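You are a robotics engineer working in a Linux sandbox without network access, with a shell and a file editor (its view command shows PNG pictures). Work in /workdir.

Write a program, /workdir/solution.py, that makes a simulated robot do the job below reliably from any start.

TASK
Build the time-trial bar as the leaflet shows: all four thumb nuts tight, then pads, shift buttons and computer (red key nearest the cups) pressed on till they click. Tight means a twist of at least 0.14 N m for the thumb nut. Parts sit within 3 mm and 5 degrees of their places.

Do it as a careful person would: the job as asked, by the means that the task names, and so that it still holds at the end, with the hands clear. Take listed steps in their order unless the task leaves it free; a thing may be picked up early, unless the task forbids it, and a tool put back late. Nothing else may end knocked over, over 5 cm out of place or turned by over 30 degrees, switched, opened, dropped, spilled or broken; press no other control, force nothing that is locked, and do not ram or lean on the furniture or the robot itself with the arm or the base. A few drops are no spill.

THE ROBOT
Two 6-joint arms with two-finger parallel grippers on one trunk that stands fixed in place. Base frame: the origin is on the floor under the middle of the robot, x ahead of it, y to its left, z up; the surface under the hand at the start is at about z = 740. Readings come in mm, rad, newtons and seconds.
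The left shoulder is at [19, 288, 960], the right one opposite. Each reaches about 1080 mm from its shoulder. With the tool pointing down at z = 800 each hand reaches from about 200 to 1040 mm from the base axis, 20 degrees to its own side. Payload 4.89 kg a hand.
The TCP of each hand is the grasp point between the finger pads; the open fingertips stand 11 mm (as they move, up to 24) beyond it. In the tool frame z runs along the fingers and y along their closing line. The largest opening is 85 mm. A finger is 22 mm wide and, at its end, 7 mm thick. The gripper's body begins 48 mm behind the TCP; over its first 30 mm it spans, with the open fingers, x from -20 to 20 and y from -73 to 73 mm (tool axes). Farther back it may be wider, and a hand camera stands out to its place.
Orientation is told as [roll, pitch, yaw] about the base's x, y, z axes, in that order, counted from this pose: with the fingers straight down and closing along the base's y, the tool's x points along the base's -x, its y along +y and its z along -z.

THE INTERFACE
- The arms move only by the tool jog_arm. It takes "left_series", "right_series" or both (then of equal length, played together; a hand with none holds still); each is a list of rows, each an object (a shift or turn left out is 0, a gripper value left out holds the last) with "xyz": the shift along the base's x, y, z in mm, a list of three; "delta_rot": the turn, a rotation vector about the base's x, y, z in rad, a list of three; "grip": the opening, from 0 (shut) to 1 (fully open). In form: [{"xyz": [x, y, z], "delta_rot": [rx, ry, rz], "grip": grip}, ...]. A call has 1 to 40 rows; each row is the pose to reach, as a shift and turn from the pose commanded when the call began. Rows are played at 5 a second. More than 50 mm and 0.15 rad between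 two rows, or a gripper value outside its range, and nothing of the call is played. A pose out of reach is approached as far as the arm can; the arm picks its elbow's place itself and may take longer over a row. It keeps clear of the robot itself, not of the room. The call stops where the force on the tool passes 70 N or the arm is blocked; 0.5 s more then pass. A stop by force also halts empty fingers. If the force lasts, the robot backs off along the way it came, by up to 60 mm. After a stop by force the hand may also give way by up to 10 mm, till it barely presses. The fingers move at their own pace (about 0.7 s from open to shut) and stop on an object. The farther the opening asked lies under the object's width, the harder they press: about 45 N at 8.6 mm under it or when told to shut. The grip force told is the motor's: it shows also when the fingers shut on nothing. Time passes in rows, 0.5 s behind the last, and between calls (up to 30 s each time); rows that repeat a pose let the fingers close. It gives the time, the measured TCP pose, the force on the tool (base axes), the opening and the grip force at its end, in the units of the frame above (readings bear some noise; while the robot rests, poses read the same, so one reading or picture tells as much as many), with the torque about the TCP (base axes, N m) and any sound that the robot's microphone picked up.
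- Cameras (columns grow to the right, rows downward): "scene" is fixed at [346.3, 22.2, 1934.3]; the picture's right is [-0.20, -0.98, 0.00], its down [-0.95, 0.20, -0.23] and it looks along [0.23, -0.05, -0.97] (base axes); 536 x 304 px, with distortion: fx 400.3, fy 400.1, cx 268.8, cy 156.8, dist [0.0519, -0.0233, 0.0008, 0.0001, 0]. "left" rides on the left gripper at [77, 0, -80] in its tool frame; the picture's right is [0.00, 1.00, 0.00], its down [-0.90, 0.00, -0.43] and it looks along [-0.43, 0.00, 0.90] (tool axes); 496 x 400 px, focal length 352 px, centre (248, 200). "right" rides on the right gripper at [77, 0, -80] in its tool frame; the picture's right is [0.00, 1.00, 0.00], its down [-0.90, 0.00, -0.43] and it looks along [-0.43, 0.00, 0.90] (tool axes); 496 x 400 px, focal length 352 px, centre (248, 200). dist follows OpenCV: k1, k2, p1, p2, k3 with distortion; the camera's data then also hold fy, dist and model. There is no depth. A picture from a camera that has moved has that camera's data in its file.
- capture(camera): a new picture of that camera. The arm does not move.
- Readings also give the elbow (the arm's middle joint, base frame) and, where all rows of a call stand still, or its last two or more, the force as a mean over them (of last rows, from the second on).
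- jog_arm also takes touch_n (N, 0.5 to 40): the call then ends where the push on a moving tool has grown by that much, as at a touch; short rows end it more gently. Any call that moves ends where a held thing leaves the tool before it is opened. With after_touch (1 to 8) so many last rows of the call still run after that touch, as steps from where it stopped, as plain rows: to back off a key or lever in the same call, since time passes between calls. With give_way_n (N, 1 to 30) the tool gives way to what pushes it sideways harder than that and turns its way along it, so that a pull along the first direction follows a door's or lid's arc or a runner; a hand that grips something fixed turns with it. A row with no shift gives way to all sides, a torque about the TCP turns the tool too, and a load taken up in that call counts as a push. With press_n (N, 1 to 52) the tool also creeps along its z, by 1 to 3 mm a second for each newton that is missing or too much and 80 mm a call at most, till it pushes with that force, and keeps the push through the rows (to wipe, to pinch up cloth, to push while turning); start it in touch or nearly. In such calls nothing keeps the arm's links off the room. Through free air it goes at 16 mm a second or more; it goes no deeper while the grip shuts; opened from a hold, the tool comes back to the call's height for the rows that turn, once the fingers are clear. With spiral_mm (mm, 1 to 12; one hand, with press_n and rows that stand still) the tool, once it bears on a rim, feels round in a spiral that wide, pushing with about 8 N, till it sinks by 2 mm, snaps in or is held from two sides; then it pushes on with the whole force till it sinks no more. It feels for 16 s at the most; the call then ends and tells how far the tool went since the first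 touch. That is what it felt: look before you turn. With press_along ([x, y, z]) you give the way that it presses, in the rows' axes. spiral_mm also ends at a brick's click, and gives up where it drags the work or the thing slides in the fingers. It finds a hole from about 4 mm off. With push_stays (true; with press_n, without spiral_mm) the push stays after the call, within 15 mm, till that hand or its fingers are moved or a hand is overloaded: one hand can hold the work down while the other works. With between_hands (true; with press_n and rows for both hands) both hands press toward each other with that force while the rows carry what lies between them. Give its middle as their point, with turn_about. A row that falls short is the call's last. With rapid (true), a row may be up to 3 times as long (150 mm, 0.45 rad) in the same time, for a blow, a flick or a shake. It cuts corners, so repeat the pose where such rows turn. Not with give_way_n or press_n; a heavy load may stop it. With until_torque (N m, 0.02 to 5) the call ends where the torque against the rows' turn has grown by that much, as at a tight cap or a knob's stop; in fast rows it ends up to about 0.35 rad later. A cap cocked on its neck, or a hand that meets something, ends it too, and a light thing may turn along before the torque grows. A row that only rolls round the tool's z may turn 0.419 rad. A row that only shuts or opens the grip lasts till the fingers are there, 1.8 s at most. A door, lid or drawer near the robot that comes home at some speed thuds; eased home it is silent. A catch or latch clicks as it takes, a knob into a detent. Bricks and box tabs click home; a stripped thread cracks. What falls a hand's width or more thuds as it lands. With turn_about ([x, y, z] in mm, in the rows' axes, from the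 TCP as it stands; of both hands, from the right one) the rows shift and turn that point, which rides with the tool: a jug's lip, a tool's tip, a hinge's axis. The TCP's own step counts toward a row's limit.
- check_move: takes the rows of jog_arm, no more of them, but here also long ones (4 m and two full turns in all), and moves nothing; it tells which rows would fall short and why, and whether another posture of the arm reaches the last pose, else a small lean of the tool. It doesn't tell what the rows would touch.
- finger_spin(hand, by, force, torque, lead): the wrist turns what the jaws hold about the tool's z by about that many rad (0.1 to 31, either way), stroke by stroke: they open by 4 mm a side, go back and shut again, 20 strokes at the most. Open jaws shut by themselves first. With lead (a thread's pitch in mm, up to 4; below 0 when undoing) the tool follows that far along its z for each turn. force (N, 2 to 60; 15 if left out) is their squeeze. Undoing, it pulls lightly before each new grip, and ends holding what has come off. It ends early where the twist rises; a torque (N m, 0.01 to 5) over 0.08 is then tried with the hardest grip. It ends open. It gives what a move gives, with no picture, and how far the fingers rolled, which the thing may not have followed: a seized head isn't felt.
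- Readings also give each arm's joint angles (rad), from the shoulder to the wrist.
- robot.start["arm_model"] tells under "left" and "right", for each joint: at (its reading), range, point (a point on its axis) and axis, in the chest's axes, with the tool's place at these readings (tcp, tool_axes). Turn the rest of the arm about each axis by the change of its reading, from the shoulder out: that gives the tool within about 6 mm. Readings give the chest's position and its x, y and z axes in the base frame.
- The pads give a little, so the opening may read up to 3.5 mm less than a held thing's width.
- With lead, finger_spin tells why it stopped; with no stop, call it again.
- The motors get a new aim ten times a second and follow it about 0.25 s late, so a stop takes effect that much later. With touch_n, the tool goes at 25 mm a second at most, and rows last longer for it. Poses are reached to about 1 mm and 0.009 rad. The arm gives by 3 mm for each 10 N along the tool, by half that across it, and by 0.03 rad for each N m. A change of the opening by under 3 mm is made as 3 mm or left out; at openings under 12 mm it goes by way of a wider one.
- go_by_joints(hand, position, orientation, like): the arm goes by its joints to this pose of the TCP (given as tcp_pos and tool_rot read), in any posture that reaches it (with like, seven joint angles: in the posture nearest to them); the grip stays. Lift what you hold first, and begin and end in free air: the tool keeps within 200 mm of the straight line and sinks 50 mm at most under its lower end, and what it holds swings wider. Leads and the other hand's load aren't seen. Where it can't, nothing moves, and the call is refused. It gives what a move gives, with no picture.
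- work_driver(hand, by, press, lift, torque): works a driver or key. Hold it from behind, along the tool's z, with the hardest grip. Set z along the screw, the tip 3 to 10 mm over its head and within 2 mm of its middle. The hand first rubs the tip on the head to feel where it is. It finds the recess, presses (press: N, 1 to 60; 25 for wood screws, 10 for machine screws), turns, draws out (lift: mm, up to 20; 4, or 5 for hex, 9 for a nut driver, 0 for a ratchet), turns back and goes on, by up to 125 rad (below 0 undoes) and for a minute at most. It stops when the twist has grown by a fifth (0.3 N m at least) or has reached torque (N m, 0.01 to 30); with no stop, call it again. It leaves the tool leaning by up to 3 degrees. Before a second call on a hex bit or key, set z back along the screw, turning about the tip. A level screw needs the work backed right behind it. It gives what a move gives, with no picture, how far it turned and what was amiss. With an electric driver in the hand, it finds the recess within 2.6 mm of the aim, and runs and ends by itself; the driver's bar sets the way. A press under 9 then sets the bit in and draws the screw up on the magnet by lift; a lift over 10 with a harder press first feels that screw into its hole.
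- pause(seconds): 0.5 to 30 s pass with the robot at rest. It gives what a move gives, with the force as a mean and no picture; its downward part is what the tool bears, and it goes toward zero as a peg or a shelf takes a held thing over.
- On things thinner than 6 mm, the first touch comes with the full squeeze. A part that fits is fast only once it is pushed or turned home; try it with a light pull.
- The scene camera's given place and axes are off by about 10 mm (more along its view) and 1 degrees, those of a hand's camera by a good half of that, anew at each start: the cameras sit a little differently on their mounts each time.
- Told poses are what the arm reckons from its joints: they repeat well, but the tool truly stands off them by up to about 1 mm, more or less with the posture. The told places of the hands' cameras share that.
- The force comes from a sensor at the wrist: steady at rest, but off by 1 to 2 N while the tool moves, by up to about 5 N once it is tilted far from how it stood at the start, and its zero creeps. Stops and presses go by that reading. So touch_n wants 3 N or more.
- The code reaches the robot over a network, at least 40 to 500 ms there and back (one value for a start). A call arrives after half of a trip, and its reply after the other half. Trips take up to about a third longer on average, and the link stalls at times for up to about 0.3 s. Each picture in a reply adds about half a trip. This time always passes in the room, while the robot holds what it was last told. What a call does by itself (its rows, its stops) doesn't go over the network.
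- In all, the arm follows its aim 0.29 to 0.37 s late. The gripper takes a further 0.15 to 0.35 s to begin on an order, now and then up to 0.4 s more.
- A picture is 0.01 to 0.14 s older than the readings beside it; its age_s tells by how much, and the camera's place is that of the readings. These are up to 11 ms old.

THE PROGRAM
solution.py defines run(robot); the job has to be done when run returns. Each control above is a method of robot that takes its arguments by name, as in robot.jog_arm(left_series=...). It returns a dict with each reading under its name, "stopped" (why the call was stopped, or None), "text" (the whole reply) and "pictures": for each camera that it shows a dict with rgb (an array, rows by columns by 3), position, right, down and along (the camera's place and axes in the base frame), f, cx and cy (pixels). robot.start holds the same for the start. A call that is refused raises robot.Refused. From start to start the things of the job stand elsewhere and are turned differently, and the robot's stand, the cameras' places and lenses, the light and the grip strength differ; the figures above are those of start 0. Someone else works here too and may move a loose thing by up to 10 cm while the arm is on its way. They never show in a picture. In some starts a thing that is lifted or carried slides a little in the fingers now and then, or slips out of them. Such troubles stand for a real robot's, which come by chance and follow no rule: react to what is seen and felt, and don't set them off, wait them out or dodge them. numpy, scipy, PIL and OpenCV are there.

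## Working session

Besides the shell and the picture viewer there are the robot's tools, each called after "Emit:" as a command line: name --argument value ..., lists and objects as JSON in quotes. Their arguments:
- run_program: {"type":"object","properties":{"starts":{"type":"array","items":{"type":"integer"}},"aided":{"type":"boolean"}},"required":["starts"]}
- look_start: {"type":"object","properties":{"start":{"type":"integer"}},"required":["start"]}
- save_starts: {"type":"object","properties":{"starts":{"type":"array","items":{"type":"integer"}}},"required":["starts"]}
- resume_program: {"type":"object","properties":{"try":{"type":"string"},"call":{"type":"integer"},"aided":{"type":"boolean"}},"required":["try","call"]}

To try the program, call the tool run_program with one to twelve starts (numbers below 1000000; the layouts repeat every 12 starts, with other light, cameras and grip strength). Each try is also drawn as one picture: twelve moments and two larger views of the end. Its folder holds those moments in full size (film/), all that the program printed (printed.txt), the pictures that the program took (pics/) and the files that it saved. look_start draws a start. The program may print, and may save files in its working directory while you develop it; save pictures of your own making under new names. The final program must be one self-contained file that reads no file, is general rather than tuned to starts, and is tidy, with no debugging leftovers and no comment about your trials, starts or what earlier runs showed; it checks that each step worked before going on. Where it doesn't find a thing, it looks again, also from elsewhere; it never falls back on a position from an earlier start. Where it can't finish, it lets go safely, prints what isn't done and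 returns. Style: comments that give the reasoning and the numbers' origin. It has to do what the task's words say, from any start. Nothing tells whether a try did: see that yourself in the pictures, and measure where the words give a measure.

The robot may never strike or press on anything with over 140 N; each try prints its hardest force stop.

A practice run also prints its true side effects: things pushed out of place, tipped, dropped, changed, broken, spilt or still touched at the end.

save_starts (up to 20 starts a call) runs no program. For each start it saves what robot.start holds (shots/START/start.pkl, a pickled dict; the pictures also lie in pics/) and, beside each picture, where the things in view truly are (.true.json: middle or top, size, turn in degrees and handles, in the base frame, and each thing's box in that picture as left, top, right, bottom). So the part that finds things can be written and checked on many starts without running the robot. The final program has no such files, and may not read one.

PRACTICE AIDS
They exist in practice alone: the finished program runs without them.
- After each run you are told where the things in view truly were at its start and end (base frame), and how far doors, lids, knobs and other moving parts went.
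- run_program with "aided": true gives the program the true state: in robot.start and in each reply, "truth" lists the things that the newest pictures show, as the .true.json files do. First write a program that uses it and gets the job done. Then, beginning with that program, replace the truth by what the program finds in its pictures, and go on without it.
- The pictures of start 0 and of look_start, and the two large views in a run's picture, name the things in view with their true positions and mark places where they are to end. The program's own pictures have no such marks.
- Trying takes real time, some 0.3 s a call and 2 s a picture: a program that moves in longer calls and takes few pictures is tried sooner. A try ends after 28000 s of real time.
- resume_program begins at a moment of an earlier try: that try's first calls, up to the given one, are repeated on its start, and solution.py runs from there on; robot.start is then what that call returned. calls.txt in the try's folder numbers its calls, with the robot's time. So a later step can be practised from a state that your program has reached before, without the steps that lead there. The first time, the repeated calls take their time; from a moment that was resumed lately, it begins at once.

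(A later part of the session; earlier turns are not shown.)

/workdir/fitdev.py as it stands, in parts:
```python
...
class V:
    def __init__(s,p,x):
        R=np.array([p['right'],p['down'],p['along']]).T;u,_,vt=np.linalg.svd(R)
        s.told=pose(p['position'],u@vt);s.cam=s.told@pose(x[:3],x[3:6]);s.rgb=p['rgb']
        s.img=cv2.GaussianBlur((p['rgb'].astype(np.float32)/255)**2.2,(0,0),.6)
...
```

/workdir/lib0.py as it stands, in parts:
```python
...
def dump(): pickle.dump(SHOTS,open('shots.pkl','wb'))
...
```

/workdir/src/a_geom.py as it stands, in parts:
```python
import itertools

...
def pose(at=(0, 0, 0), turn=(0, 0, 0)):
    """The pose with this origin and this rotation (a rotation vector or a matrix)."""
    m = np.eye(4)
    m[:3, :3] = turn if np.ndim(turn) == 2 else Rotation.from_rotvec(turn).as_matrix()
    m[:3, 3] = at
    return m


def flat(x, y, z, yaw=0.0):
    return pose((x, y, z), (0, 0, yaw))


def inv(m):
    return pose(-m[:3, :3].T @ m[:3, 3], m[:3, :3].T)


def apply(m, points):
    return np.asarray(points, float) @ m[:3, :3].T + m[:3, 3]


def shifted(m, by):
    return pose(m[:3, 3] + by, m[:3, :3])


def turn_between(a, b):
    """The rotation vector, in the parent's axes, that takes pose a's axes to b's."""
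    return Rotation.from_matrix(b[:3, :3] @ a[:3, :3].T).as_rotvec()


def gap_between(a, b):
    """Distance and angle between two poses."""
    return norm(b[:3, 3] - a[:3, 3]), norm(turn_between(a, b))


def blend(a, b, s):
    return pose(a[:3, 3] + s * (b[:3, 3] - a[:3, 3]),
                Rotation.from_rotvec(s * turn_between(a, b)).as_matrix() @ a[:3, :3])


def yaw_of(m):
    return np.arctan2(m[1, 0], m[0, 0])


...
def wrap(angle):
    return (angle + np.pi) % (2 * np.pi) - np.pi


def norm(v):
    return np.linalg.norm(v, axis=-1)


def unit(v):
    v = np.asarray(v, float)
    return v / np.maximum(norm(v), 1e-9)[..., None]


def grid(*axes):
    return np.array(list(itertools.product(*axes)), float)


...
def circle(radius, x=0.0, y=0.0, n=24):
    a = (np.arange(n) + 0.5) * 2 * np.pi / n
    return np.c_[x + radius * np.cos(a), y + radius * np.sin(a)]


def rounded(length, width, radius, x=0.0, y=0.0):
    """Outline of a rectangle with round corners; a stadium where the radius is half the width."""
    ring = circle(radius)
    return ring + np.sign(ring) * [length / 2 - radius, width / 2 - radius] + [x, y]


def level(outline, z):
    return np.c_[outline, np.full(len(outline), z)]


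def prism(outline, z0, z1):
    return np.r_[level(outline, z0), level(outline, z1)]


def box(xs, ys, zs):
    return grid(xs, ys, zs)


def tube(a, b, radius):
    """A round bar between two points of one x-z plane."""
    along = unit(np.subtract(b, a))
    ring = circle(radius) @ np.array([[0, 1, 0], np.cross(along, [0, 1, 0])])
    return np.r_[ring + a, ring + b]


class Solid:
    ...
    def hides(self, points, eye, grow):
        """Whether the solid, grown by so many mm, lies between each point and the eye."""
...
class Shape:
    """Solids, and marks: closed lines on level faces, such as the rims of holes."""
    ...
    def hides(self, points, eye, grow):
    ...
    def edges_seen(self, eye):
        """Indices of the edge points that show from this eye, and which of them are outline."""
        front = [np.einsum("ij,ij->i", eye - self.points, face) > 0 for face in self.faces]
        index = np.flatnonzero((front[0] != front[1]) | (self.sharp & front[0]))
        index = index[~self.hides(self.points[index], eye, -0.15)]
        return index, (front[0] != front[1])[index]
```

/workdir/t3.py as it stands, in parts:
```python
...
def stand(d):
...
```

View /workdir/v/a.png

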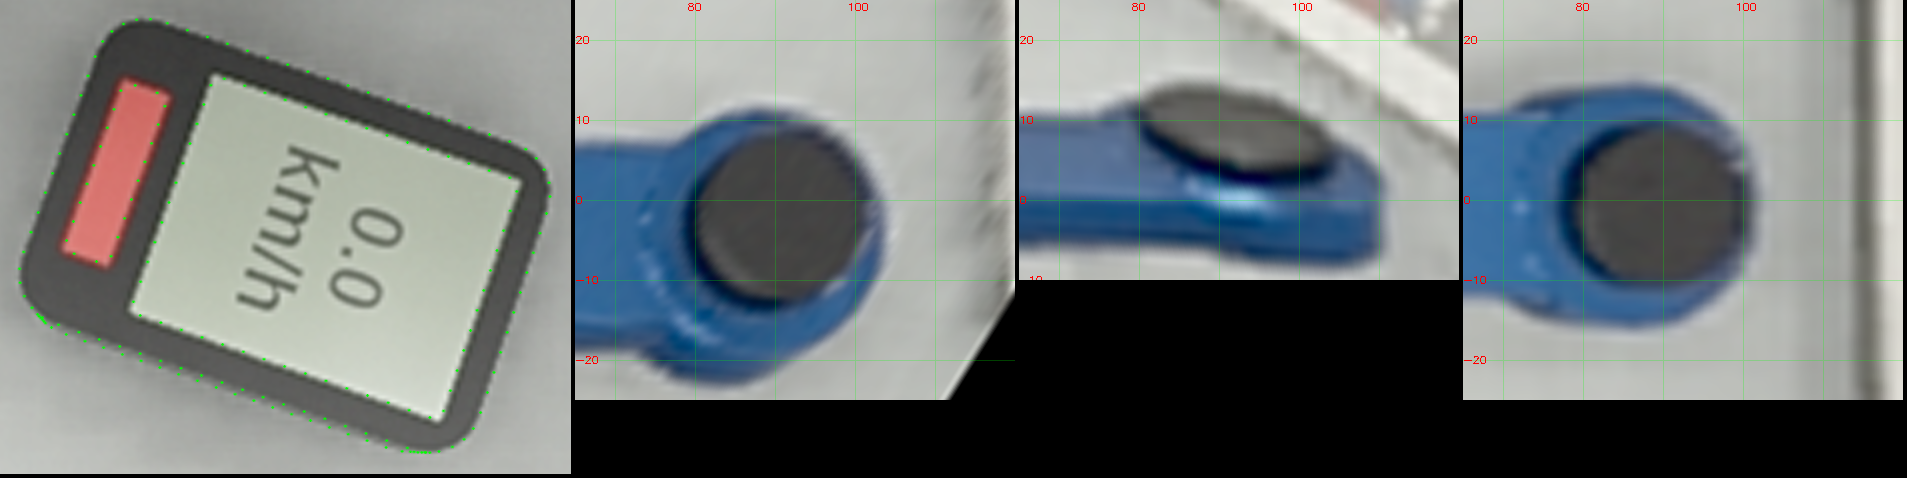

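```bash
cd /workdir; cat > src/b_models.py <<'EOF'


# ---------------------------------------------------------------------------------------------
# The kit. Sizes in mm, measured on the parts. Each part's origin is the middle of its underside
# (between its holes, if it has any); x points forward as the part sits on the bar.
# ---------------------------------------------------------------------------------------------

TABLE_Z = 740.0
STUD_X, STUD_Y, STUD_TOP = 22.0, 55.0, 144.0    # four M6 studs
PUCK_X, SOCKET_X = 92.0, 172.0                  # the computer's mount; an extension's open tip


def holes(z, ys=(0,)):
    return [level(circle(3.3, x, y, 16), z) for x in (-STUD_X, STUD_X) for y in ys]


def stand_shape():
    wing = [(-27, 66), (-13.5, 75.5), (13.5, 75.5), (24.3, 66), (13.5, 56.7), (-13.5, 56.7)]
    solids = [box((-49.7, 49.7), (-69.7, 69.7), (0, 10)), prism(circle(14.2), 10, 43), prism(circle(20), 43, 74.5),
              [(x, y, z) for x, z in wing for y in (-186, 186)]]
    for side in (-1, 1):
        y = 186 * side
        solids += [prism(rounded(84, 28, 14, 0, STUD_Y * side), 60.3, 80),
                   tube((-30, y, 66), (105, y, 66), 12), tube((105, y, 66), (135, y, 80), 12)]
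        for end in (-1, 1):
            solids += [prism(circle(3, STUD_X * end, STUD_Y * side, 16), 80, STUD_TOP),
                       prism(circle(9, 38 * end, 58 * side), 10, 11.5)]
    return Shape(solids, spacing=4.0)


def riser_shape(height):
    return Shape([prism(rounded(84, 28, 14), 0, height)], holes(height) + holes(0))


def bridge_shape():
    lobes = [prism(rounded(84, 28, 14, 0, y), 0, 8) for y in (-STUD_Y, STUD_Y)]
    return Shape(lobes + [box((-12.7, 12.7), (-STUD_Y, STUD_Y), (0, 8)), box((0, PUCK_X), (-11.8, 11.8), (0, 8)),
                          prism(circle(16, PUCK_X), 0, 8), prism(circle(11, PUCK_X), 8, 12)],
                 holes(8, (-STUD_Y, STUD_Y)) + holes(0, (-STUD_Y, STUD_Y)))


def extension_shape():
    return Shape([prism(rounded(122, 28, 14, 1), 0, 12), tube((50, 0, 11.5), (128, 0, 11.5), 10.7),
                  tube((128, 0, 11.5), (168, 0, 39.3), 10.7), prism(circle(11.5, SOCKET_X), 47, 88)],
                 holes(12) + holes(0) + [level(circle(8.6, SOCKET_X), 88)])


def cup_shape():
    # Pairs of outer and inner (y, z) along the half profile: foot, knee and rim of the wall.
    profile = [[(29.5, 0), (29, 4)], [(39, 7.5), (36.4, 9.6)], [(42, 19.2), (38.9, 19.8)]]
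    strips = [[(side * y, z) for side in (-1, 1) for y, z in profile[0]]]
    strips += [[(side * y, z) for y, z in a + b] for side in (-1, 1) for a, b in zip(profile, profile[1:])]
    return Shape([[(x, y, z) for x in (-45, 45) for y, z in strip] for strip in strips], holes(4) + holes(0))


def button_shape():
    head = np.r_[prism(circle(11.6), 9, 20), level(circle(9.7), 22)]
    return Shape([prism(circle(7.5), 0, 9), head], [level(circle(6), 22.3)])


def computer_shape():
    def patch(x0, x1, y):
        return level(np.array([(x0, -y), (x1, -y), (x1, y), (x0, y)]), 18.2)
    return Shape([prism(rounded(68, 46, 7.5), 0, 18)], [patch(-17, 29, 18), patch(-29, -22, 13)])


STAND = stand_shape()
SHAPES = {
    "red riser": riser_shape(20), "silver riser": riser_shape(10), "bridge": bridge_shape(),
    "extension": extension_shape(), "cup": cup_shape(),
    "nut": Shape([prism(circle(9.7), 0, 12)], [level(circle(3.5, n=16), z) for z in (0, 12)]),
    "pad": Shape([prism(rounded(86.5, 53, 2.5), 0, 20.5)]),
    "button": button_shape(), "computer": computer_shape()}


# ---------------------------------------------------------------------------------------------
# The hand, in the tool frame
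# ---------------------------------------------------------------------------------------------

FULL_GAP = 85.0
DOWN = np.diag([-1.0, 1, -1])                   # the tool's axes at roll = pitch = yaw = 0
CAMERA_MOUNT = pose((76.9, 0, -80.3), unit([(0, 1, 0), (-0.9028, 0, -0.43), (-0.43, 0, 0.9028)]).T)


def tip_reach(gap):
    """How far the fingertips stand beyond the TCP: they swing on 57.5 mm links, from 11 to 24 mm."""
    return np.sqrt(57.5 ** 2 - (gap / 2 - 5.5) ** 2) - 33


def finger_solids(gap):
    """Pad, back and linkage of both fingers."""
    g, t, s = gap / 2, tip_reach(gap), gap / FULL_GAP
    pieces = [(11, [(g, t), (g + 7, t), (g, t - 38), (g + 7, t - 38)]),
              (8, [(g + 7, t - 5), (g + 11.5, t - 8), (g + 14, t - 38), (g + 7, t - 38)]),
              (19, [(g, t - 38), (g + 14, t - 38), (g + 28, t - 42), (g + 32, t - 50),
                    (65 + 8 * s, -58 - 22 * s), (58 + 8 * s, -70 - 22 * s), (8, -75), (8, -62)])]
    return [[(x, side * y, z) for x in (-half, half) for y, z in outline]
            for side in (-1, 1) for half, outline in pieces]


BODY_SOLIDS = [[(x, y, z) for x in (-16, 16) for y, z in grid((-18, 18), (-47,)).tolist() + [(-43, -80), (43, -80), (-38, -100), (38, -100)]],
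               prism(circle(39, n=12), -300, -95),
               [(x, y, z) for y in (-16, 16) for x, z in ((86, -78), (98, -103), (70, -115), (58, -92), (36, -125), (36, -112))]]
EOF
cat > src/c_vision.py <<'EOF'


# ---------------------------------------------------------------------------------------------
# Seeing: shapes are fitted to the edges in pictures
# ---------------------------------------------------------------------------------------------

@functools.lru_cache(None)
def fingers_shape(gap):
    return Shape(finger_solids(gap), spacing=10.0)


class View:
    """One picture of a hand camera. Its pose follows the arm's latest calibration."""

    def __init__(self, picture, arm):
        axes = Rotation.from_matrix(np.array([picture["right"], picture["down"], picture["along"]]).T)
        self.told = pose(picture["position"], axes.as_matrix())
        self.tool = self.told @ inv(CAMERA_MOUNT)
        self.arm = arm
        self.fingers = (fingers_shape(round(arm.gap)), self.tool)
        self.rgb = np.asarray(picture["rgb"])
        # Blur acts on light, not on stored values: only in linear light does an edge keep its place.
        self.light = cv2.GaussianBlur((self.rgb.astype(np.float32) / 255) ** 2.2, (0, 0), 0.6)
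        self.focal = picture["f"]
        self.centre = np.array([picture["cx"], picture["cy"]]) - 0.5
        self.size = np.array(self.rgb.shape[1::-1])

    @property
    def camera(self):
        return self.told @ self.arm.camera_error

    def project(self, points):
        """Pixels of points in the base frame; far off the picture for points behind the camera."""
        q = apply(inv(self.camera), points)
        return self.focal * q[..., :2] / np.maximum(q[..., 2:], 1e-2) + self.centre

    def shows(self, points, others=(), grow=1.0):
        """Which points lie in the picture, hidden neither by the fingers nor by the other things."""
        pixels = self.project(points)
        seen = np.all((pixels > 3) & (pixels < self.size - 4), axis=1)
        for shape, where in (self.fingers, *others):
            if seen.any():
                back = inv(where)
                seen[seen] = ~shape.hides(apply(back, points[seen]), apply(back, self.camera[:3, 3]), grow)
        return seen

    def sample(self, image, pixels):
        pixels = np.clip(pixels, -5, 5000).astype(np.float32)
        return cv2.remap(image, pixels[..., 0], pixels[..., 1], cv2.INTER_CUBIC, borderMode=cv2.BORDER_REPLICATE)


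class EdgeMatch:
    """A shape's visible edge points in one view, each with the picture's edge next to it."""

    def __init__(self, view, shape, where, others, reach):
        self.view = view
        index, outline = shape.edges_seen(apply(inv(where), view.camera[:3, 3]))
        seen = view.shows(apply(where, shape.points[index]), others)
        index, self.outline = index[seen], outline[seen]
        self.points, self.is_mark = shape.points[index], shape.is_mark[index]
        self.count = len(index)
        if not self.count:
            return
        pixels = view.project(apply(where, self.points))
        step = view.project(apply(where, self.points + 0.1 * shape.tangents[index])) - pixels
        self.normals = unit(step[:, ::-1] * [-1, 1])
        self.length = 10 * norm(step) * shape.lengths[index]                # in pixels
        offsets = np.arange(-reach - 1.5, reach + 1.51, 0.5)
        profile = view.sample(view.light, pixels[:, None] + offsets[:, None] * self.normals[:, None])
        rise = profile[:, 2:] - profile[:, :-2]
        slope, offsets = norm(rise), offsets[2:-2]
        # Contrast in grey levels per pixel, so that dark edges count as they do for the eye.
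        contrast = (116 * slope / (np.maximum(profile[:, 1:-1].mean(2), 0) + 0.003) ** 0.55)[:, 1:-1]
        peaks = (slope[:, 1:-1] >= slope[:, 2:]) & (slope[:, 1:-1] > slope[:, :-2])
        merit = peaks * np.minimum(contrast, 40) * np.exp(-0.7 * (offsets / reach) ** 2)
        rows, k = np.arange(self.count), merit.argmax(1)
        a, b, c = (slope[rows, k + i] for i in range(3))
        self.offset = offsets[k] + np.clip(0.25 * (a - c) / np.minimum(a - 2 * b + c, -1e-9), -0.25, 0.25)
        self.found = pixels + self.offset[:, None] * self.normals
        self.strength = np.clip((contrast[rows, k] - 4) / 12, 0, 1) * peaks[rows, k]
        self.polarity = np.sign(rise[rows, k + 1].sum(1))

    def linearised(self, where):
        """Misses along the normals, and their change with a small move of the shape and of the camera."""
        to_camera = inv(self.view.camera) @ where
        q = apply(to_camera, self.points)
        miss = np.einsum("ij,ij->i", self.view.project(apply(where, self.points)) - self.found, self.normals)
        by_q = np.c_[self.normals, -np.einsum("ij,ij->i", self.normals, q[:, :2]) / q[:, 2]]
        by_q *= self.view.focal / q[:, 2:]
        by_point = by_q @ to_camera[:3, :3]
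        return miss, np.c_[by_point, np.cross(self.points, by_point)], -np.c_[by_q, np.cross(q, by_q)]


# How far a pose may differ from its guess along and about its own axes (mm, rad).
ON_TABLE = (30, 30, 0.7, 0.003, 0.003, 0.5)
ANYHOW = (10, 10, 10, 0.2, 0.2, 0.2)
VIEW_NOISE = 0.5        # px: the told pose of each single view is off by about that
EDGE_NOISE = 1.0        # px for 3 px of edge; above their scatter, since neighbours err together


def fit(shape, guess, views, others=(), freedom=ON_TABLE, reaches=(6, 3, 2, 1.5), calibrate=False):
    """The pose near the guess at which the shape's edges lie best on those of the pictures.

    With calibrate, the error of the camera's mount is solved for too. Returns the pose and the
    edge matches of the last round.
    """
    where, matches = guess, []
    for reach in reaches:
        matches = [m for m in (EdgeMatch(v, shape, where, others, reach) for v in views) if m.count]
        if not matches:
            break
        # Unknowns: pose (6), camera mount (6), a shift of all edges to their dark side, a shift per view.
        blocks = []
        for i, m in enumerate(matches):
            miss, by_pose, by_camera = m.linearised(where)
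            by_view = np.zeros((m.count, 2 * len(matches)))
            by_view[:, 2 * i:2 * i + 2] = m.normals
            weight = m.strength * np.minimum(m.length / 3, 1.5) / EDGE_NOISE ** 2
            blocks.append(np.c_[miss, weight, by_pose, by_camera, m.polarity, by_view])
        table = np.vstack(blocks)
        miss, weight, jacobian = table[:, 0], table[:, 1], table[:, 2:]
        spread = np.r_[freedom, np.array([10, 10, 10, 0.02, 0.02, 0.02]) * (1 if calibrate else 1e-6), 0.3,
                       np.full(2 * len(matches), VIEW_NOISE / 4 if len(matches) > 1 else 1e-4)]
        so_far = inv(guess) @ where
        drift = np.zeros(len(spread))
        drift[:6] = np.r_[so_far[:3, 3], turn_between(np.eye(4), so_far)]
        x = np.zeros(len(spread))
        for _ in range(6):
            w = weight / (1 + ((miss + jacobian @ x) / (reach / 3)) ** 2)
            x = -np.linalg.solve(jacobian.T @ (jacobian * w[:, None]) + np.diag(spread ** -2.0),
                                 jacobian.T @ (w * miss) + drift / spread ** 2)
        where = where @ pose(x[:3], x[3:6])
        if calibrate:
            views[0].arm.camera_error = views[0].arm.camera_error @ pose(x[6:9], x[9:12])
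    return where, matches


def support(matches, within=1.0):
    """The share of the visible outline and marks that has an edge of the picture on it."""
    hit = total = 0.0
    for m in matches:
        length = m.length * (m.outline | m.is_mark)
        hit += (length * m.strength * (abs(m.offset) < within)).sum()
        total += length.sum()
    return hit / max(total, 20.0)
EOF
sed -i 's/^import itertools/import functools\nimport itertools/' src/a_geom.py
cat > src/d_arm.py <<'EOF'


# ---------------------------------------------------------------------------------------------
# One arm: its reach, its moves, its camera
# ---------------------------------------------------------------------------------------------

ROW_MM, ROW_RAD = 46.0, 0.135       # a little under what one row may take


class Trouble(Exception):
    """A step did not work out; the caller may look again and retry."""


class Arm:
    def __init__(self, robot, name):
        self.robot, self.name = robot, name
        self.side = 1 if name == "left" else -1
        self.reading = robot.start
        self.sounds = []
        self.camera_error = np.eye(4)       # true camera pose in the frame of the told one
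        self.tcp_bias = np.zeros(3)         # the TCP as the camera's pose implies it, less the told TCP
        self.latest = None                  # the picture taken since the last move, if any
        model = robot.start["arm_model"][name]
        self.turning = [i for i, axis in enumerate(model["axis"]) if norm(axis) > 0.5]
        chest = pose(robot.start["chest position"], np.array(robot.start["chest axes"]).T)
        self.zero = np.array(model["at"])[self.turning]
        self.limits = np.array(model["range"])[self.turning]
        self.pivots = apply(chest, np.array(model["point"])[self.turning])
        self.axes = unit(np.array(model["axis"])[self.turning]) @ chest[:3, :3].T
        self.home = chest @ pose(model["tcp"], Rotation.from_matrix(np.array(model["tool_axes"]).T).as_matrix())

    def read(self, key):
        return np.array(self.reading[f"{self.name}_{key}"], float)

    @property
    def tool(self):
        """The measured pose of the TCP, in the frame that this arm's pictures are told in."""
        if self.latest is not None:
            return self.latest.tool
        axes = Rotation.from_euler("xyz", self.read("tool_rot")).as_matrix() @ DOWN
        return pose(self.read("tcp_pos") + self.tcp_bias, axes)

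    @property
    def gap(self):
        return float(np.clip(self.read("finger_gap"), 0, FULL_GAP))

    @property
    def joints(self):
        return self.read("joint angles")[self.turning]

    def forward(self, joints):
        """The tool's pose, and a point on and the direction of each joint's axis."""
        turns = Rotation.from_rotvec(self.axes * (joints - self.zero)[:, None]).as_matrix()
        turn, shift, pivots, axes = np.eye(3), np.zeros(3), [], []
        for own, pivot, axis in zip(turns, self.pivots, self.axes):
            pivots.append(turn @ pivot + shift)
            axes.append(turn @ axis)
            turn = turn @ own
            shift = pivots[-1] - turn @ pivot
        return pose(shift, turn) @ self.home, np.array(pivots), np.array(axes)

    def solve(self, target, near=None):
        """Joint angles for a tool pose, or None if it is out of easy reach.

        With near, the wrist roll stays continuous with those angles; else any roll in range will do.
        """
        joints = (self.zero if near is None else near).copy()
        for _ in range(25):
            tool, pivots, axes = self.forward(joints)
            # The first five joints place the TCP and aim the fingers; the last one only rolls.
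            miss = np.r_[target[:3, 3] - tool[:3, 3], 300 * (target[:3, 2] - tool[:3, 2])]
            if norm(miss) < 0.3:
                break
            jacobian = np.c_[np.cross(axes, tool[:3, 3] - pivots), 300 * np.cross(axes, tool[:3, 2])][:5].T
            step = np.linalg.solve(jacobian.T @ jacobian + 30 * np.eye(5), jacobian.T @ miss)
            joints[:5] += step * min(1, 0.5 / abs(step).max())
            joints[2] = max(joints[2], 0.2)
        else:
            return None
        joints[5] += turn_between(tool, target) @ axes[5]
        if near is None:
            joints[5] = wrap(joints[5])
        # The model is good to 6 mm only, so the elbow keeps well short of straight.
        inside = np.all(joints > self.limits[:, 0] + 0.12) and np.all(joints < self.limits[:, 1] - 0.12)
        return joints if inside and joints[2] > 0.35 else None

    def call(self, control, **arguments):
        self.reading = getattr(self.robot, control)(**arguments)
        self.latest = None
        return self.reading

    def play(self, poses, gap=None, **options):
        """Plays poses as rows, relative to the measured pose. Returns why it stopped, or None."""
        start = self.tool
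        for first in range(0, len(poses), 40):
            rows = [{"xyz": (p[:3, 3] - start[:3, 3]).tolist(), "delta_rot": turn_between(start, p).tolist()}
                    for p in poses[first:first + 40]]
            if gap is not None:
                rows[0]["grip"] = float(np.clip(gap / FULL_GAP, 0, 1))
            if self.call("jog_arm", **{f"{self.name}_series": rows}, **options)["stopped"]:
                break
            start = poses[first + len(rows) - 1]
        return self.reading["stopped"]

    def rows_through(self, waypoints, step=ROW_MM):
        rows, last = [], self.tool
        for target in waypoints:
            distance, angle = gap_between(last, target)
            n = max(1, int(np.ceil(max(distance / step, angle / ROW_RAD))))
            rows += [blend(last, target, (k + 1) / n) for k in range(n)]
            last = target
        return rows

    def look(self):
        self.latest = View(self.robot.capture(camera=self.name)["pictures"][self.name], self)
        self.tcp_bias = self.latest.tool[:3, 3] - self.read("tcp_pos")
        return self.latest
EOF
cat > dev.py <<'EOF'
import pickle,time,glob,os
for _f in sorted(glob.glob('/workdir/src/*.py')): exec(compile(open(_f).read(),_f,'exec'))
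np.set_printoptions(precision=2,suppress=True,linewidth=160)
rad=np.radians;deg=np.degrees
def fmt(T): return f"{T[:3,3].round(2)} {deg(Rotation.from_matrix(T[:3,:3]).as_euler('xyz')).round(2)}"
def overlay(v,items,sc=2,crop=False,g=.7,flip=True):
    im=cv2.resize((255*(v.rgb[:,:,::-1]/255.)**g).astype(np.uint8),None,fx=sc,fy=sc,interpolation=cv2.INTER_CUBIC);al=[]
    for sh,T in items:
        idx,_=sh.edges_seen(apply(inv(T),v.camera[:3,3]));uv=(v.project(apply(T,sh.points[idx]))+.5)*sc-.5;al.append(uv)
        for a in uv:
            if abs(a).max()<1e4: cv2.circle(im,(int(a[0]*8),int(a[1]*8)),6,(0,255,0),-1,cv2.LINE_AA,3)
    if crop:
        uv=np.vstack(al);lo=np.maximum(uv.min(0)-30,0).astype(int);hi=(uv.max(0)+30).astype(int);im=im[lo[1]:hi[1],lo[0]:hi[0]]
    return np.ascontiguousarray(im[::-1,::-1]) if flip else im
def stack(rows,f='/workdir/v/a.png'):
    R=[]
    for r in rows:
        H=max(i.shape[0] for i in r);R.append(np.hstack([cv2.copyMakeBorder(i,0,H-i.shape[0],0,4,0) for i in r]))
    W=max(i.shape[1] for i in R);cv2.imwrite(f,np.vstack([cv2.copyMakeBorder(i,0,4,0,W-i.shape[1],0) for i in R]))
def sheet(ims,cols,f='/workdir/v/a.png'): stack([ims[i:i+cols] for i in range(0,len(ims),cols)],f)
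def truth_pose(t):
    kind={'tall red riser':'red riser','short silver riser':'silver riser','blue bridge':'bridge','bar extension':'extension','white arm cup':'cup','thumb nut':'nut','grey arm pad':'pad','orange shift button':'button','bike computer':'computer'}.get(t['name'])
    if kind is None: return None,None
    T=flat(*t['centre'][:2],740,rad(t['yaw']+90))@pose(({'bridge':-33,'extension':-62}.get(kind,0),0,0))
    return kind,T
def toolat(x,y,z,yaw=0,pitch=0): return pose((x,y,z),Rotation.from_euler('xyz',(0,-pitch,yaw)).as_matrix()@DOWN)
class FakeArm:
    def __init__(s): s.gap=85;s.camera_error=np.eye(4)
EOF
cat > t10.py <<'EOF'
from dev import *
S=pickle.load(open('runs/005_start1/shots.pkl','rb'))
a=FakeArm();VV=[View(p,a) for p in S]
for ix in ((4,6,10),(0,1,3),(4,6,7,10,11),(18,20,24,26),(4,6,10,25),(4,6,10,25,20),list(range(12))+list(range(18,29))):
    a.camera_error=np.eye(4);t=time.time()
    T,m=fit(STAND,flat(655,-30,740),[VV[i] for i in ix],freedom=(30,30,2,.003,.003,.3),reaches=(20,14,10,6,4,3,2,1.5,1.5),calibrate=True)
    print(fmt(T),fmt(a.camera_error),support(m).round(2),round(time.time()-t,1), apply(inv(CAMERA_MOUNT@a.camera_error)[:,:],[0,0,15]))
for i in list(range(12))+list(range(18,29)):
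    T1,m=fit(STAND,T,[VV[i]],freedom=(3,3,1,.003,.003,.01),reaches=(3,2,1.5));print(i,fmt(T1),apply(T1,[0,0,144]),support(m).round(2))
a.gap=0;v=View(S[12],a);a.gap=26;v2=View(S[14],a);a.gap=85;v3=View(S[17],a)
sheet([overlay(x,[x.fingers],1.3) for x in (v,v2,v3)],3)
EOF
python3 t10.py
```

```text
[651.36 -35.45 740.  ] [-0.09 -0.16 -0.18] [-1.75 -1.42  8.82] [-0.22 -0.4   0.59] 0.82 0.2 [  2.83  29.43 110.38]
[651.62 -36.79 740.02] [-0.04 -0.11  0.99] [-3.03 -0.91  8.75] [-0.12  0.08 -0.47] 0.9 0.2 [  2.64  29.14 110.42]
[651.22 -31.88 740.02] [-0.1  -0.06 -3.08] [ 2.07 -0.94  8.62] [-0.16 -1.67  3.21] 0.84 0.3 [  2.79  29.16 110.54]
[651.49 -35.94 739.79] [-0.06 -0.13  0.07] [-2.29 -1.62  9.24] [-0.18 -0.31  0.35] 0.84 0.2 [  3.08  29.71 109.95]
[651.35 -35.69 740.04] [-0.09 -0.14  0.02] [-1.96 -1.25  8.74] [-0.17 -0.32  0.4 ] 0.83 0.2 [  2.79  29.35 110.44]
[651.39 -35.7  740.06] [-0.07 -0.17  0.06] [-2.   -1.38  8.86] [-0.19 -0.31  0.36] 0.83 0.3 [  2.79  29.44 110.34]
[651.28 -35.61 739.76] [-0.06 -0.1  -0.05] [-1.8  -1.18  8.92] [-0.12 -0.37  0.45] 0.84 1.4 [  2.74  29.38 110.24]
0 [651.61 -35.59 739.67] [-0.09 -0.17 -0.05] [651.19 -35.37 883.67] 0.95
1 [651.4  -35.31 739.9 ] [ 0.   -0.1  -0.09] [651.15 -35.32 883.9 ] 0.88
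2 [651.41 -35.63 739.8 ] [-0.04 -0.12 -0.03] [651.1  -35.54 883.8 ] 0.95
3 [651.75 -35.95 740.03] [-0.17 -0.2  -0.01] [651.25 -35.53 884.03] 0.88
4 [651.04 -35.59 739.93] [-0.18 -0.06 -0.06] [650.89 -35.13 883.93] 0.85
5 [651.25 -35.47 739.61] [-0.06 -0.14  0.  ] [650.89 -35.31 883.61] 0.88
6 [651.42 -35.35 740.15] [ 0.04 -0.15 -0.04] [651.03 -35.45 884.15] 0.82
7 [650.99 -35.53 739.58] [-0.1   0.04 -0.05] [651.09 -35.28 883.58] 0.86
8 [651.11 -35.96 739.66] [-0.21 -0.03 -0.07] [651.04 -35.43 883.66] 0.86
9 [651.4  -35.58 739.74] [-0.06 -0.11 -0.06] [651.12 -35.42 883.74] 0.85
10 [651.39 -35.81 739.77] [-0.17 -0.17 -0.03] [650.97 -35.39 883.77] 0.81
11 [650.83 -35.49 739.51] [-0.03  0.07 -0.03] [651.   -35.42 883.51] 0.84
18 [651.42 -35.73 740.31] [-0.04 -0.06  0.03] [651.27 -35.63 884.31] 0.82
19 [651.16 -35.59 739.85] [-0.1  -0.09  0.01] [650.93 -35.33 883.85] 0.92
20 [651.29 -35.6  740.16] [-0.03 -0.15 -0.06] [650.93 -35.53 884.16] 0.82
21 [651.17 -35.56 740.08] [ 0.01 -0.3  -0.07] [650.42 -35.58 884.07] 0.76
22 [651.24 -35.4  739.77] [-0.04 -0.11 -0.08] [650.97 -35.32 883.77] 0.86
23 [650.66 -35.59 739.32] [-0.15  0.01 -0.01] [650.67 -35.23 883.32] 0.86
24 [651.13 -35.54 739.54] [-0.07 -0.06 -0.05] [650.99 -35.36 883.54] 0.85
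25 [651.53 -35.79 739.75] [-0.08 -0.11 -0.05] [651.24 -35.6  883.74] 0.85
26 [651.9  -35.75 739.94] [-0.02 -0.13 -0.13] [651.57 -35.71 883.94] 0.88
27 [650.75 -35.22 739.26] [-0.1  -0.03  0.01] [650.66 -34.97 883.26] 0.78
28 [651.14 -35.88 739.69] [-0.06 -0.1  -0.01] [650.9  -35.73 883.69] 0.92
```

View /workdir/v/a.png

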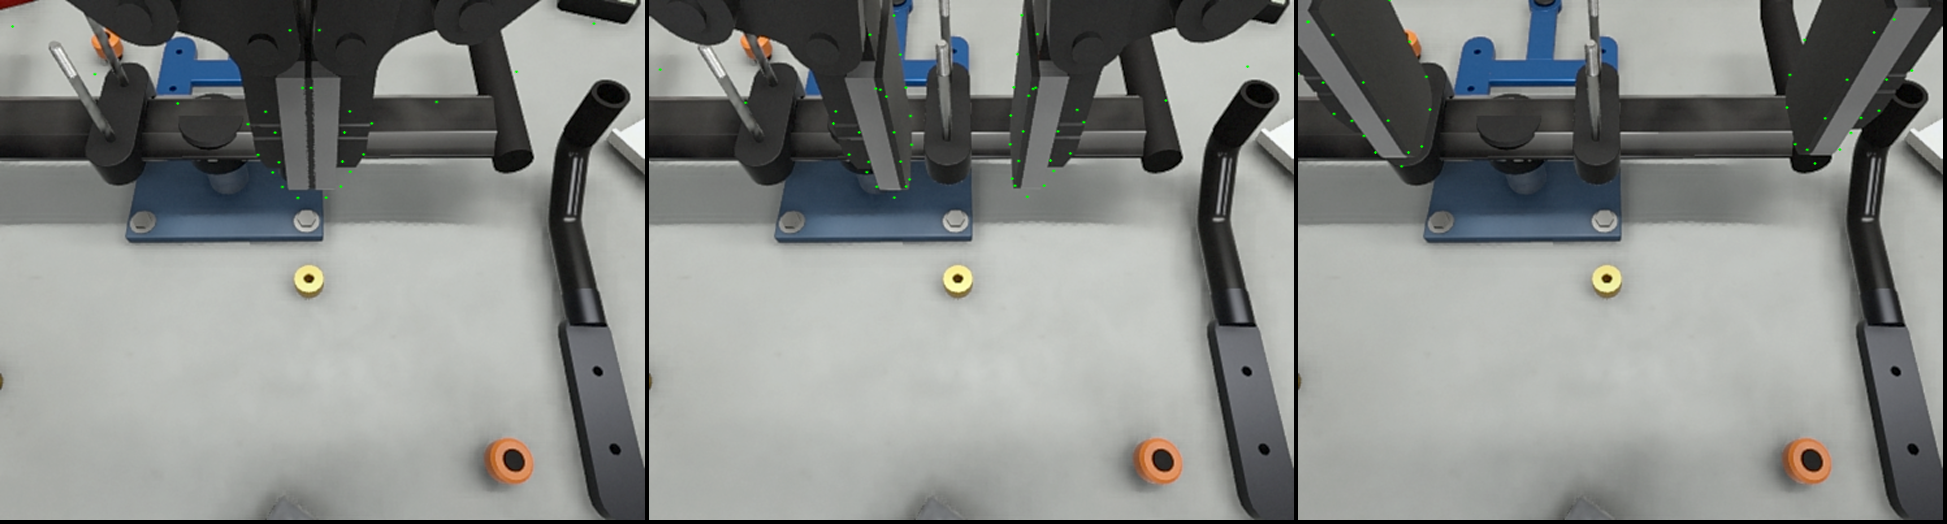

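```bash
cd /workdir; cat > exp.py <<'EOF'
from dev import *
import json
class Rec:
    def __init__(s,r): s.r=r;s.start=r.start;s.n=0;s.Refused=r.Refused
    def __getattr__(s,k):
        def f(**kw):
            s.n+=1;return getattr(s.r,k)(**kw)
        return f
def extra(a):
    std=('tcp_pos','tool_rot','force','ft_torque','finger_gap','grip_force','joint angles','elbow')
    return {k:v for k,v in a.reading.items() if v is not None and k not in('text','pictures','truth','chest position','chest axes') and not any(k.endswith(s) for s in std) and 'joints allow' not in k}
def st(a,msg): print(f"[{a.robot.n}] {msg}: z {a.tool[:3,3]} F {a.read('force')} M {a.read('ft_torque')} gap {a.gap} gf {a.read('grip_force')}",extra(a))
def go(a,*w,gap=None,step=ROW_MM,**kw):
    r=a.play(a.rows_through(w,step),gap,**kw)
    if r and not kw: print('STOP',r)
    return r
def exact(a,T,gap=None):
    go(a,shifted(T,(0,0,3.5))@pose(turn=(0,0,.03)),T,gap=gap)
def transit(a,T,gap=None,z=1000):
    A=a.tool;A=shifted(A,(0,0,max(0,z-A[2,3])));B=shifted(T,(0,0,max(0,z-T[2,3])))
    q0=a.solve(A,a.joints);q1=a.solve(B)
    assert q0 is not None and q1 is not None,(q0,q1)
    d=q1[5]-q0[5];w=[A]
    turn=turn_between(A,B)[2]
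    if abs(d)>2: 
        m=a.forward((q0+q1)/2)[0];w.append(pose((A[:3,3]+B[:3,3])/2,m[:3,:3]))
    go(a,*w,B,shifted(T,(0,0,3.5))@pose(turn=(0,0,.03)),T,gap=gap)
def grip(a,gap): a.play([a.tool],gap)
class X: pass
def setup(robot,state=None):
    r=Rec(robot);x=X();x.r=r;x.views=[]
    if state:
        s=pickle.load(open(state,'rb'));r.start=dict(robot.start);r.start['arm_model']=s['model']
    x.L=Arm(r,'left');x.R=Arm(r,'right');x.placed=[];x.stand={}
    if state:
        x.placed=s['placed'];x.stand=s['stand']
        for a in (x.L,x.R): a.camera_error=s['err'][a.name]
    return x
def save(x,name):
    pickle.dump(dict(model=x.r.start['arm_model'],placed=x.placed,stand=x.stand,err={a.name:a.camera_error for a in (x.L,x.R)}),open(name+'.pkl','wb'));print('SAVED',name,x.r.n)
def park(a): transit(a,toolat(480,a.side*430,1050))
def calib(x,a,S):
    vs=[]
    for p,yaw in (((-60,0,320),0),((60,0,220),0),((60,0,220),90),((60,0,220),-90)):
        transit(a,toolat(*apply(S,p),rad(yaw)),z=0);vs.append(a.look())
    S,m=fit(STAND,S,vs,freedom=(30,30,1,.002,.002,.3),reaches=(20,14,10,6,4,3,2,1.5,1.5),calibrate=True)
    print('calib',a.name,fmt(S),fmt(a.camera_error),support(m));x.stand[a.name]=S
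def grasp(kind,x0=0,y0=0,tipz=1.5,width=28,yaw=0,roll=0):
    return pose((x0,y0,tipz),Rotation.from_euler('xz',(roll,yaw)).as_matrix()@DOWN)@pose((0,0,-tip_reach(width)))
def others(x,S): return [(SHAPES[k],S@T) for k,T in x.placed]
def pick(x,a,kind,T,G,opening,squeeze=0):
    transit(a,shifted(T@G,(0,0,70)),gap=FULL_GAP)
    v=a.look();T,m=fit(SHAPES[kind],T,[v],[(STAND,x.stand[a.name])],reaches=(12,8,4,2,1.5));print(kind,'at',fmt(T),support(m))
    go(a,shifted(T@G,(0,0,30))@pose(turn=(0,0,.03)),shifted(T@G,(0,0,25)),gap=opening);go(a,T@G,step=10,touch_n=6);st(a,'down')
    grip(a,squeeze);st(a,'gripped')
    H=inv(a.tool)@T
    go(a,shifted(a.tool,(0,0,40)),step=20);st(a,'lifted')
    return H
def align(x,a,kind,H,seat,z,off=(0,0,0),free=ANYHOW):
    S=x.stand[a.name];above=lambda S,dz:shifted(S@pose((seat[0,3],seat[1,3],z+dz),seat[:3,:3]),(0,0,0))
    transit(a,above(S,10)@inv(H))
    for k in range(2):
        v=a.look();x.views.append(v)
        P,m=fit(SHAPES[kind],v.tool@H,[v],freedom=free,reaches=(10,6,3,2,1.5));H2=inv(v.tool)@P
        S2,m2=fit(STAND,S,[v],[(SHAPES[kind],P)]+others(x,S),freedom=(2,2,.5,.002,.002,.005),reaches=(4,2,1.5))
        print('  held moved',fmt(inv(H)@H2),round(support(m),2),'stand moved',fmt(inv(S)@S2@pose(seat[:3,3]*[1,1,0]+[0,0,z])),round(support(m2),2),'rel',fmt(inv(above(S2,0))@P))
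        cv2.imwrite(f'al_{x.r.n}.png',overlay(v,[(SHAPES[kind],P),(STAND,S2)]))
        H=H2;T=shifted(above(S2,3),off)@inv(H)
        if k==0: exact(a,T)
    return H,S2
def insert(x,a,kind,H,seat,opening,off=(0,0,0)):
    H,S=align(x,a,kind,H,seat,STUD_TOP,off)
    T=shifted(a.tool,(0,0,(S@seat)[2,3]-(a.tool@H)[2,3]-2))
    go(a,T,step=4,touch_n=6);st(a,'inserted');print('  rel seat',fmt(inv(S@seat)@a.tool@H))
    grip(a,opening);st(a,'open');go(a,shifted(a.tool,(0,0,90)));x.placed.append((kind,seat))
    v=a.look();P,m=fit(SHAPES[kind],S@seat,[v],[(STAND,S)],freedom=(3,3,3,.05,.05,.05));print('  placed',fmt(inv(S@seat)@P),support(m))
    cv2.imwrite(f'pl_{x.r.n}.png',overlay(v,[(SHAPES[kind],P)]))
TR=[truth_pose(t) for t in json.load(open('/workdir/shots/1/pics/000_scene.true.json'))['things']]
def upright(T): return T if abs(yaw_of(T))<=np.pi/2+.01 else T@flat(0,0,0,np.pi)
EOF
cat > solution.py <<'EOF'
import sys; sys.path.insert(0,'/workdir')
from exp import *
def run(robot):
    x=setup(robot);L,R=x.L,x.R
    park(L);calib(x,R,flat(651,-35,740))
    rng=np.random.default_rng(0)
    for k in range(6):
        T=toolat(600,-250,1000)@pose(rng.normal(0,.7,3),rng.normal(0,.005,3));exact(R,T);print('exact',fmt(inv(T)@R.look().tool))
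    park(R);calib(x,L,flat(651,-35,740));park(L);save(x,'s0')
    for a,i,z in ((R,1,80),(L,0,80),(L,2,100),(R,3,100)):
        kind,T=TR[i];T=upright(T)
        try:
            H=pick(x,a,kind,T,grasp(kind,tipz=1.5 if z==100 else 4),45)
        except AssertionError: print('reach');T=T@flat(0,0,0,np.pi);H=pick(x,a,kind,T,grasp(kind),45)
        insert(x,a,kind,H,flat(0,55*a.side,z),42);park(a)
    kind,T=TR[4];H=pick(x,R,kind,T,grasp(kind,30,width=24),40);insert(x,R,kind,H,flat(0,0,110),38);park(R);save(x,'s1')
    for a,i in ((R,6),(L,5)):
        kind,T=TR[i];H=pick(x,a,kind,T,grasp(kind,38),45);insert(x,a,kind,H,flat(0,55*a.side,118),42);park(a)
    save(x,'s2')
EOF
```

```text
(no output)
```

Emit:
run_program --starts '[1]'

```text
start 1: the program ran to its end; ended at 232 s after 136 calls; force stops 0; side effects: none; picture: runs/007_start1/film.png
truly, at the start (base frame, mm): tall red riser middle [868.0, 203.0, 750.0], turned 23.0 degrees; tall red riser middle [512.0, -399.0, 750.0], turned 0.0 degrees; short silver riser middle [640.0, 410.0, 745.0], turned 17.0 degrees; short silver riser middle [846.0, -598.0, 745.0], turned 1.0 degrees; blue bridge middle [798.0, -35.0, 746.0], turned -90.0 degrees; bar extension middle [649.0, 245.0, 782.0], turned -79.0 degrees; bar extension middle [545.0, -273.0, 782.0], turned -93.0 degrees; white arm cup middle [528.0, 375.0, 750.0], turned 33.0 degrees; white arm cup middle [668.0, -387.0, 750.0], turned 120.0 degrees; thumb nut middle [501.0, 106.0, 746.0], turned 19.0 degrees; grey arm pad middle [810.0, 372.0, 750.0], turned -89.0 degrees; orange shift button middle [788.0, 80.0, 752.0], turned 34.0 degrees; thumb nut middle [568.0, 178.0, 746.0], turned -154.0 degrees; thumb nut middle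 [567.0, -95.0, 746.0], turned 108.0 degrees; grey arm pad middle [388.0, -80.0, 750.0], turned -123.0 degrees; orange shift button middle [454.0, -206.0, 752.0], turned -155.0 degrees
truly, at the end (base frame, mm): tall red riser middle [650.0, -90.0, 830.0], turned -90.0 degrees; short silver riser middle [650.0, -90.0, 845.0], turned 90.0 degrees; blue bridge middle [683.0, -35.0, 856.0], turned -90.0 degrees; bar extension middle [715.0, 20.0, 899.0], turned -90.0 degrees; bar extension middle [716.0, -91.0, 899.0], turned -90.0 degrees; white arm cup middle [528.0, 375.0, 750.0], turned 33.0 degrees; white arm cup middle [668.0, -387.0, 750.0], turned 120.0 degrees; thumb nut middle [501.0, 106.0, 746.0], turned 19.0 degrees; grey arm pad middle [810.0, 372.0, 750.0], turned -89.0 degrees; orange shift button middle [788.0, 80.0, 752.0], turned 34.0 degrees; thumb nut middle [568.0, 178.0, 746.0], turned -154.0 degrees; thumb nut middle [567.0, -95.0, 746.0], turned 108.0 degrees; grey arm pad middle [388.0, -80.0, 750.0], turned -123.0 degrees; orange shift button middle [454.0, -206.0, 752.0], turned -155.0 degrees; bike computer middle [861.0, -371.0, 749.0], turned 160.0 degrees; black freehub body middle [650.0, -535.0, 760.0], turned -90.0 degrees
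4 -0.4 -1.9] M [ 0.07  0.07 -0.03] gap 28.0 gf 56.5 {'time': 193.7}
  held moved [0.01 0.05 0.8 ] [ 0.39  0.07 -0.05] 0.78 stand moved [ -0.08 -54.85 144.03] [-0.02  0.13  0.06] 0.92 rel [ 0.59 -0.13 10.6 ] [ 0.42 -0.25 -0.01]
  held moved [-0.03 -0.05  0.05] [-0.28 -0.11  0.  ] 0.77 stand moved [  0.   -54.84 143.99] [-0.02  0.13  0.07] 0.92 rel [-0.45 -0.35  2.5 ] [-0.3   0.2  -0.25]
[117] inserted: z [688.06 -90.27 883.28] F [ 0.  -0.2  1.3] M [ 0.04  0.02 -0.01] gap 28.0 gf 57.3 {'stopped': "stopped in row 8 (right hand): the force on the tool changed by as much as was asked; the commanded pose now lies on the row's line, as far along as the tool got", 'time': 201.5, 'stopped in row 8 (right hand)': "the force on the tool changed by as much as was asked; the commanded pose now lies on the row's line, as far along as the tool got"}
  rel seat [-0.26 -0.02  0.9 ] [-0.18  0.2  -0.29]
[118] open: z [688.06 -90.27 883.28] F [ 0.4 -0.2  0.3] M [ 0.02  0.04 -0.01] gap 42.0 gf 0.1 {'time': 202.9}
  placed [-0.52 -0.41  3.83] [ 0.6   1.88 -0.17] 0.9167085015908926
extension at [586.69 231.54 740.56] [-0.01  0.07 10.8 ] 0.9540041158260274
[125] down: z [624.35 238.65 766.28] F [ 0.3 -0.2  0.2] M [0.04 0.   0.03] gap 45.2 gf 0.1 {'time': 214.9}
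[126] gripped: z [624.25 238.65 766.28] F [ 0.8 -0.1  0. ] M [ 0.04 -0.02  0.04] gap 28.0 gf 57.0 {'time': 217.1}
[127] lifted: z [623.95 238.65 806.18] F [-0.3 -0.5 -1.3] M [ 0.08 -0.03  0.01] gap 28.0 gf 56.7 {'time': 218.2}
  held moved [-0.16 -0.05  0.59] [0.07 0.13 0.12] 0.8 stand moved [  0.25  55.29 144.34] [ 0.02  0.12 -0.09] 0.95 rel [-0.09  0.41  9.65] [-0.06  0.03 -0.18]
  held moved [-0.06 -0.12  0.04] [-0.73  0.1   0.02] 0.81 stand moved [  0.39  55.04 144.33] [ 0.04  0.15 -0.08] 0.97 rel [ 0.01 -0.04  3.31] [-0.82  0.09  0.32]
[132] inserted: z [688.62  18.1  884.31] F [ 0.2 -0.2  0.1] M [0.07 0.04 0.04] gap 28.0 gf 56.8 {'stopped': "stopped in row 8 (left hand): the force on the tool changed by as much as was asked; the commanded pose now lies on the row's line, as far along as the tool got", 'time': 225.8, 'stopped in row 8 (left hand)': "the force on the tool changed by as much as was asked; the commanded pose now lies on the row's line, as far along as the tool got"}
  rel seat [ 0.   -0.17  0.87] [-0.75  0.18  0.3 ]
[133] open: z [688.62  18.1  884.41] F [ 0.1 -0.3 -0.2] M [ 0.05 -0.01  0.04] gap 42.0 gf 0.1 {'time': 227.4}
  placed [-0.18 -0.26  2.48] [-0.35  2.01  0.32] 0.9043147100340297
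SAVED s2 136
```

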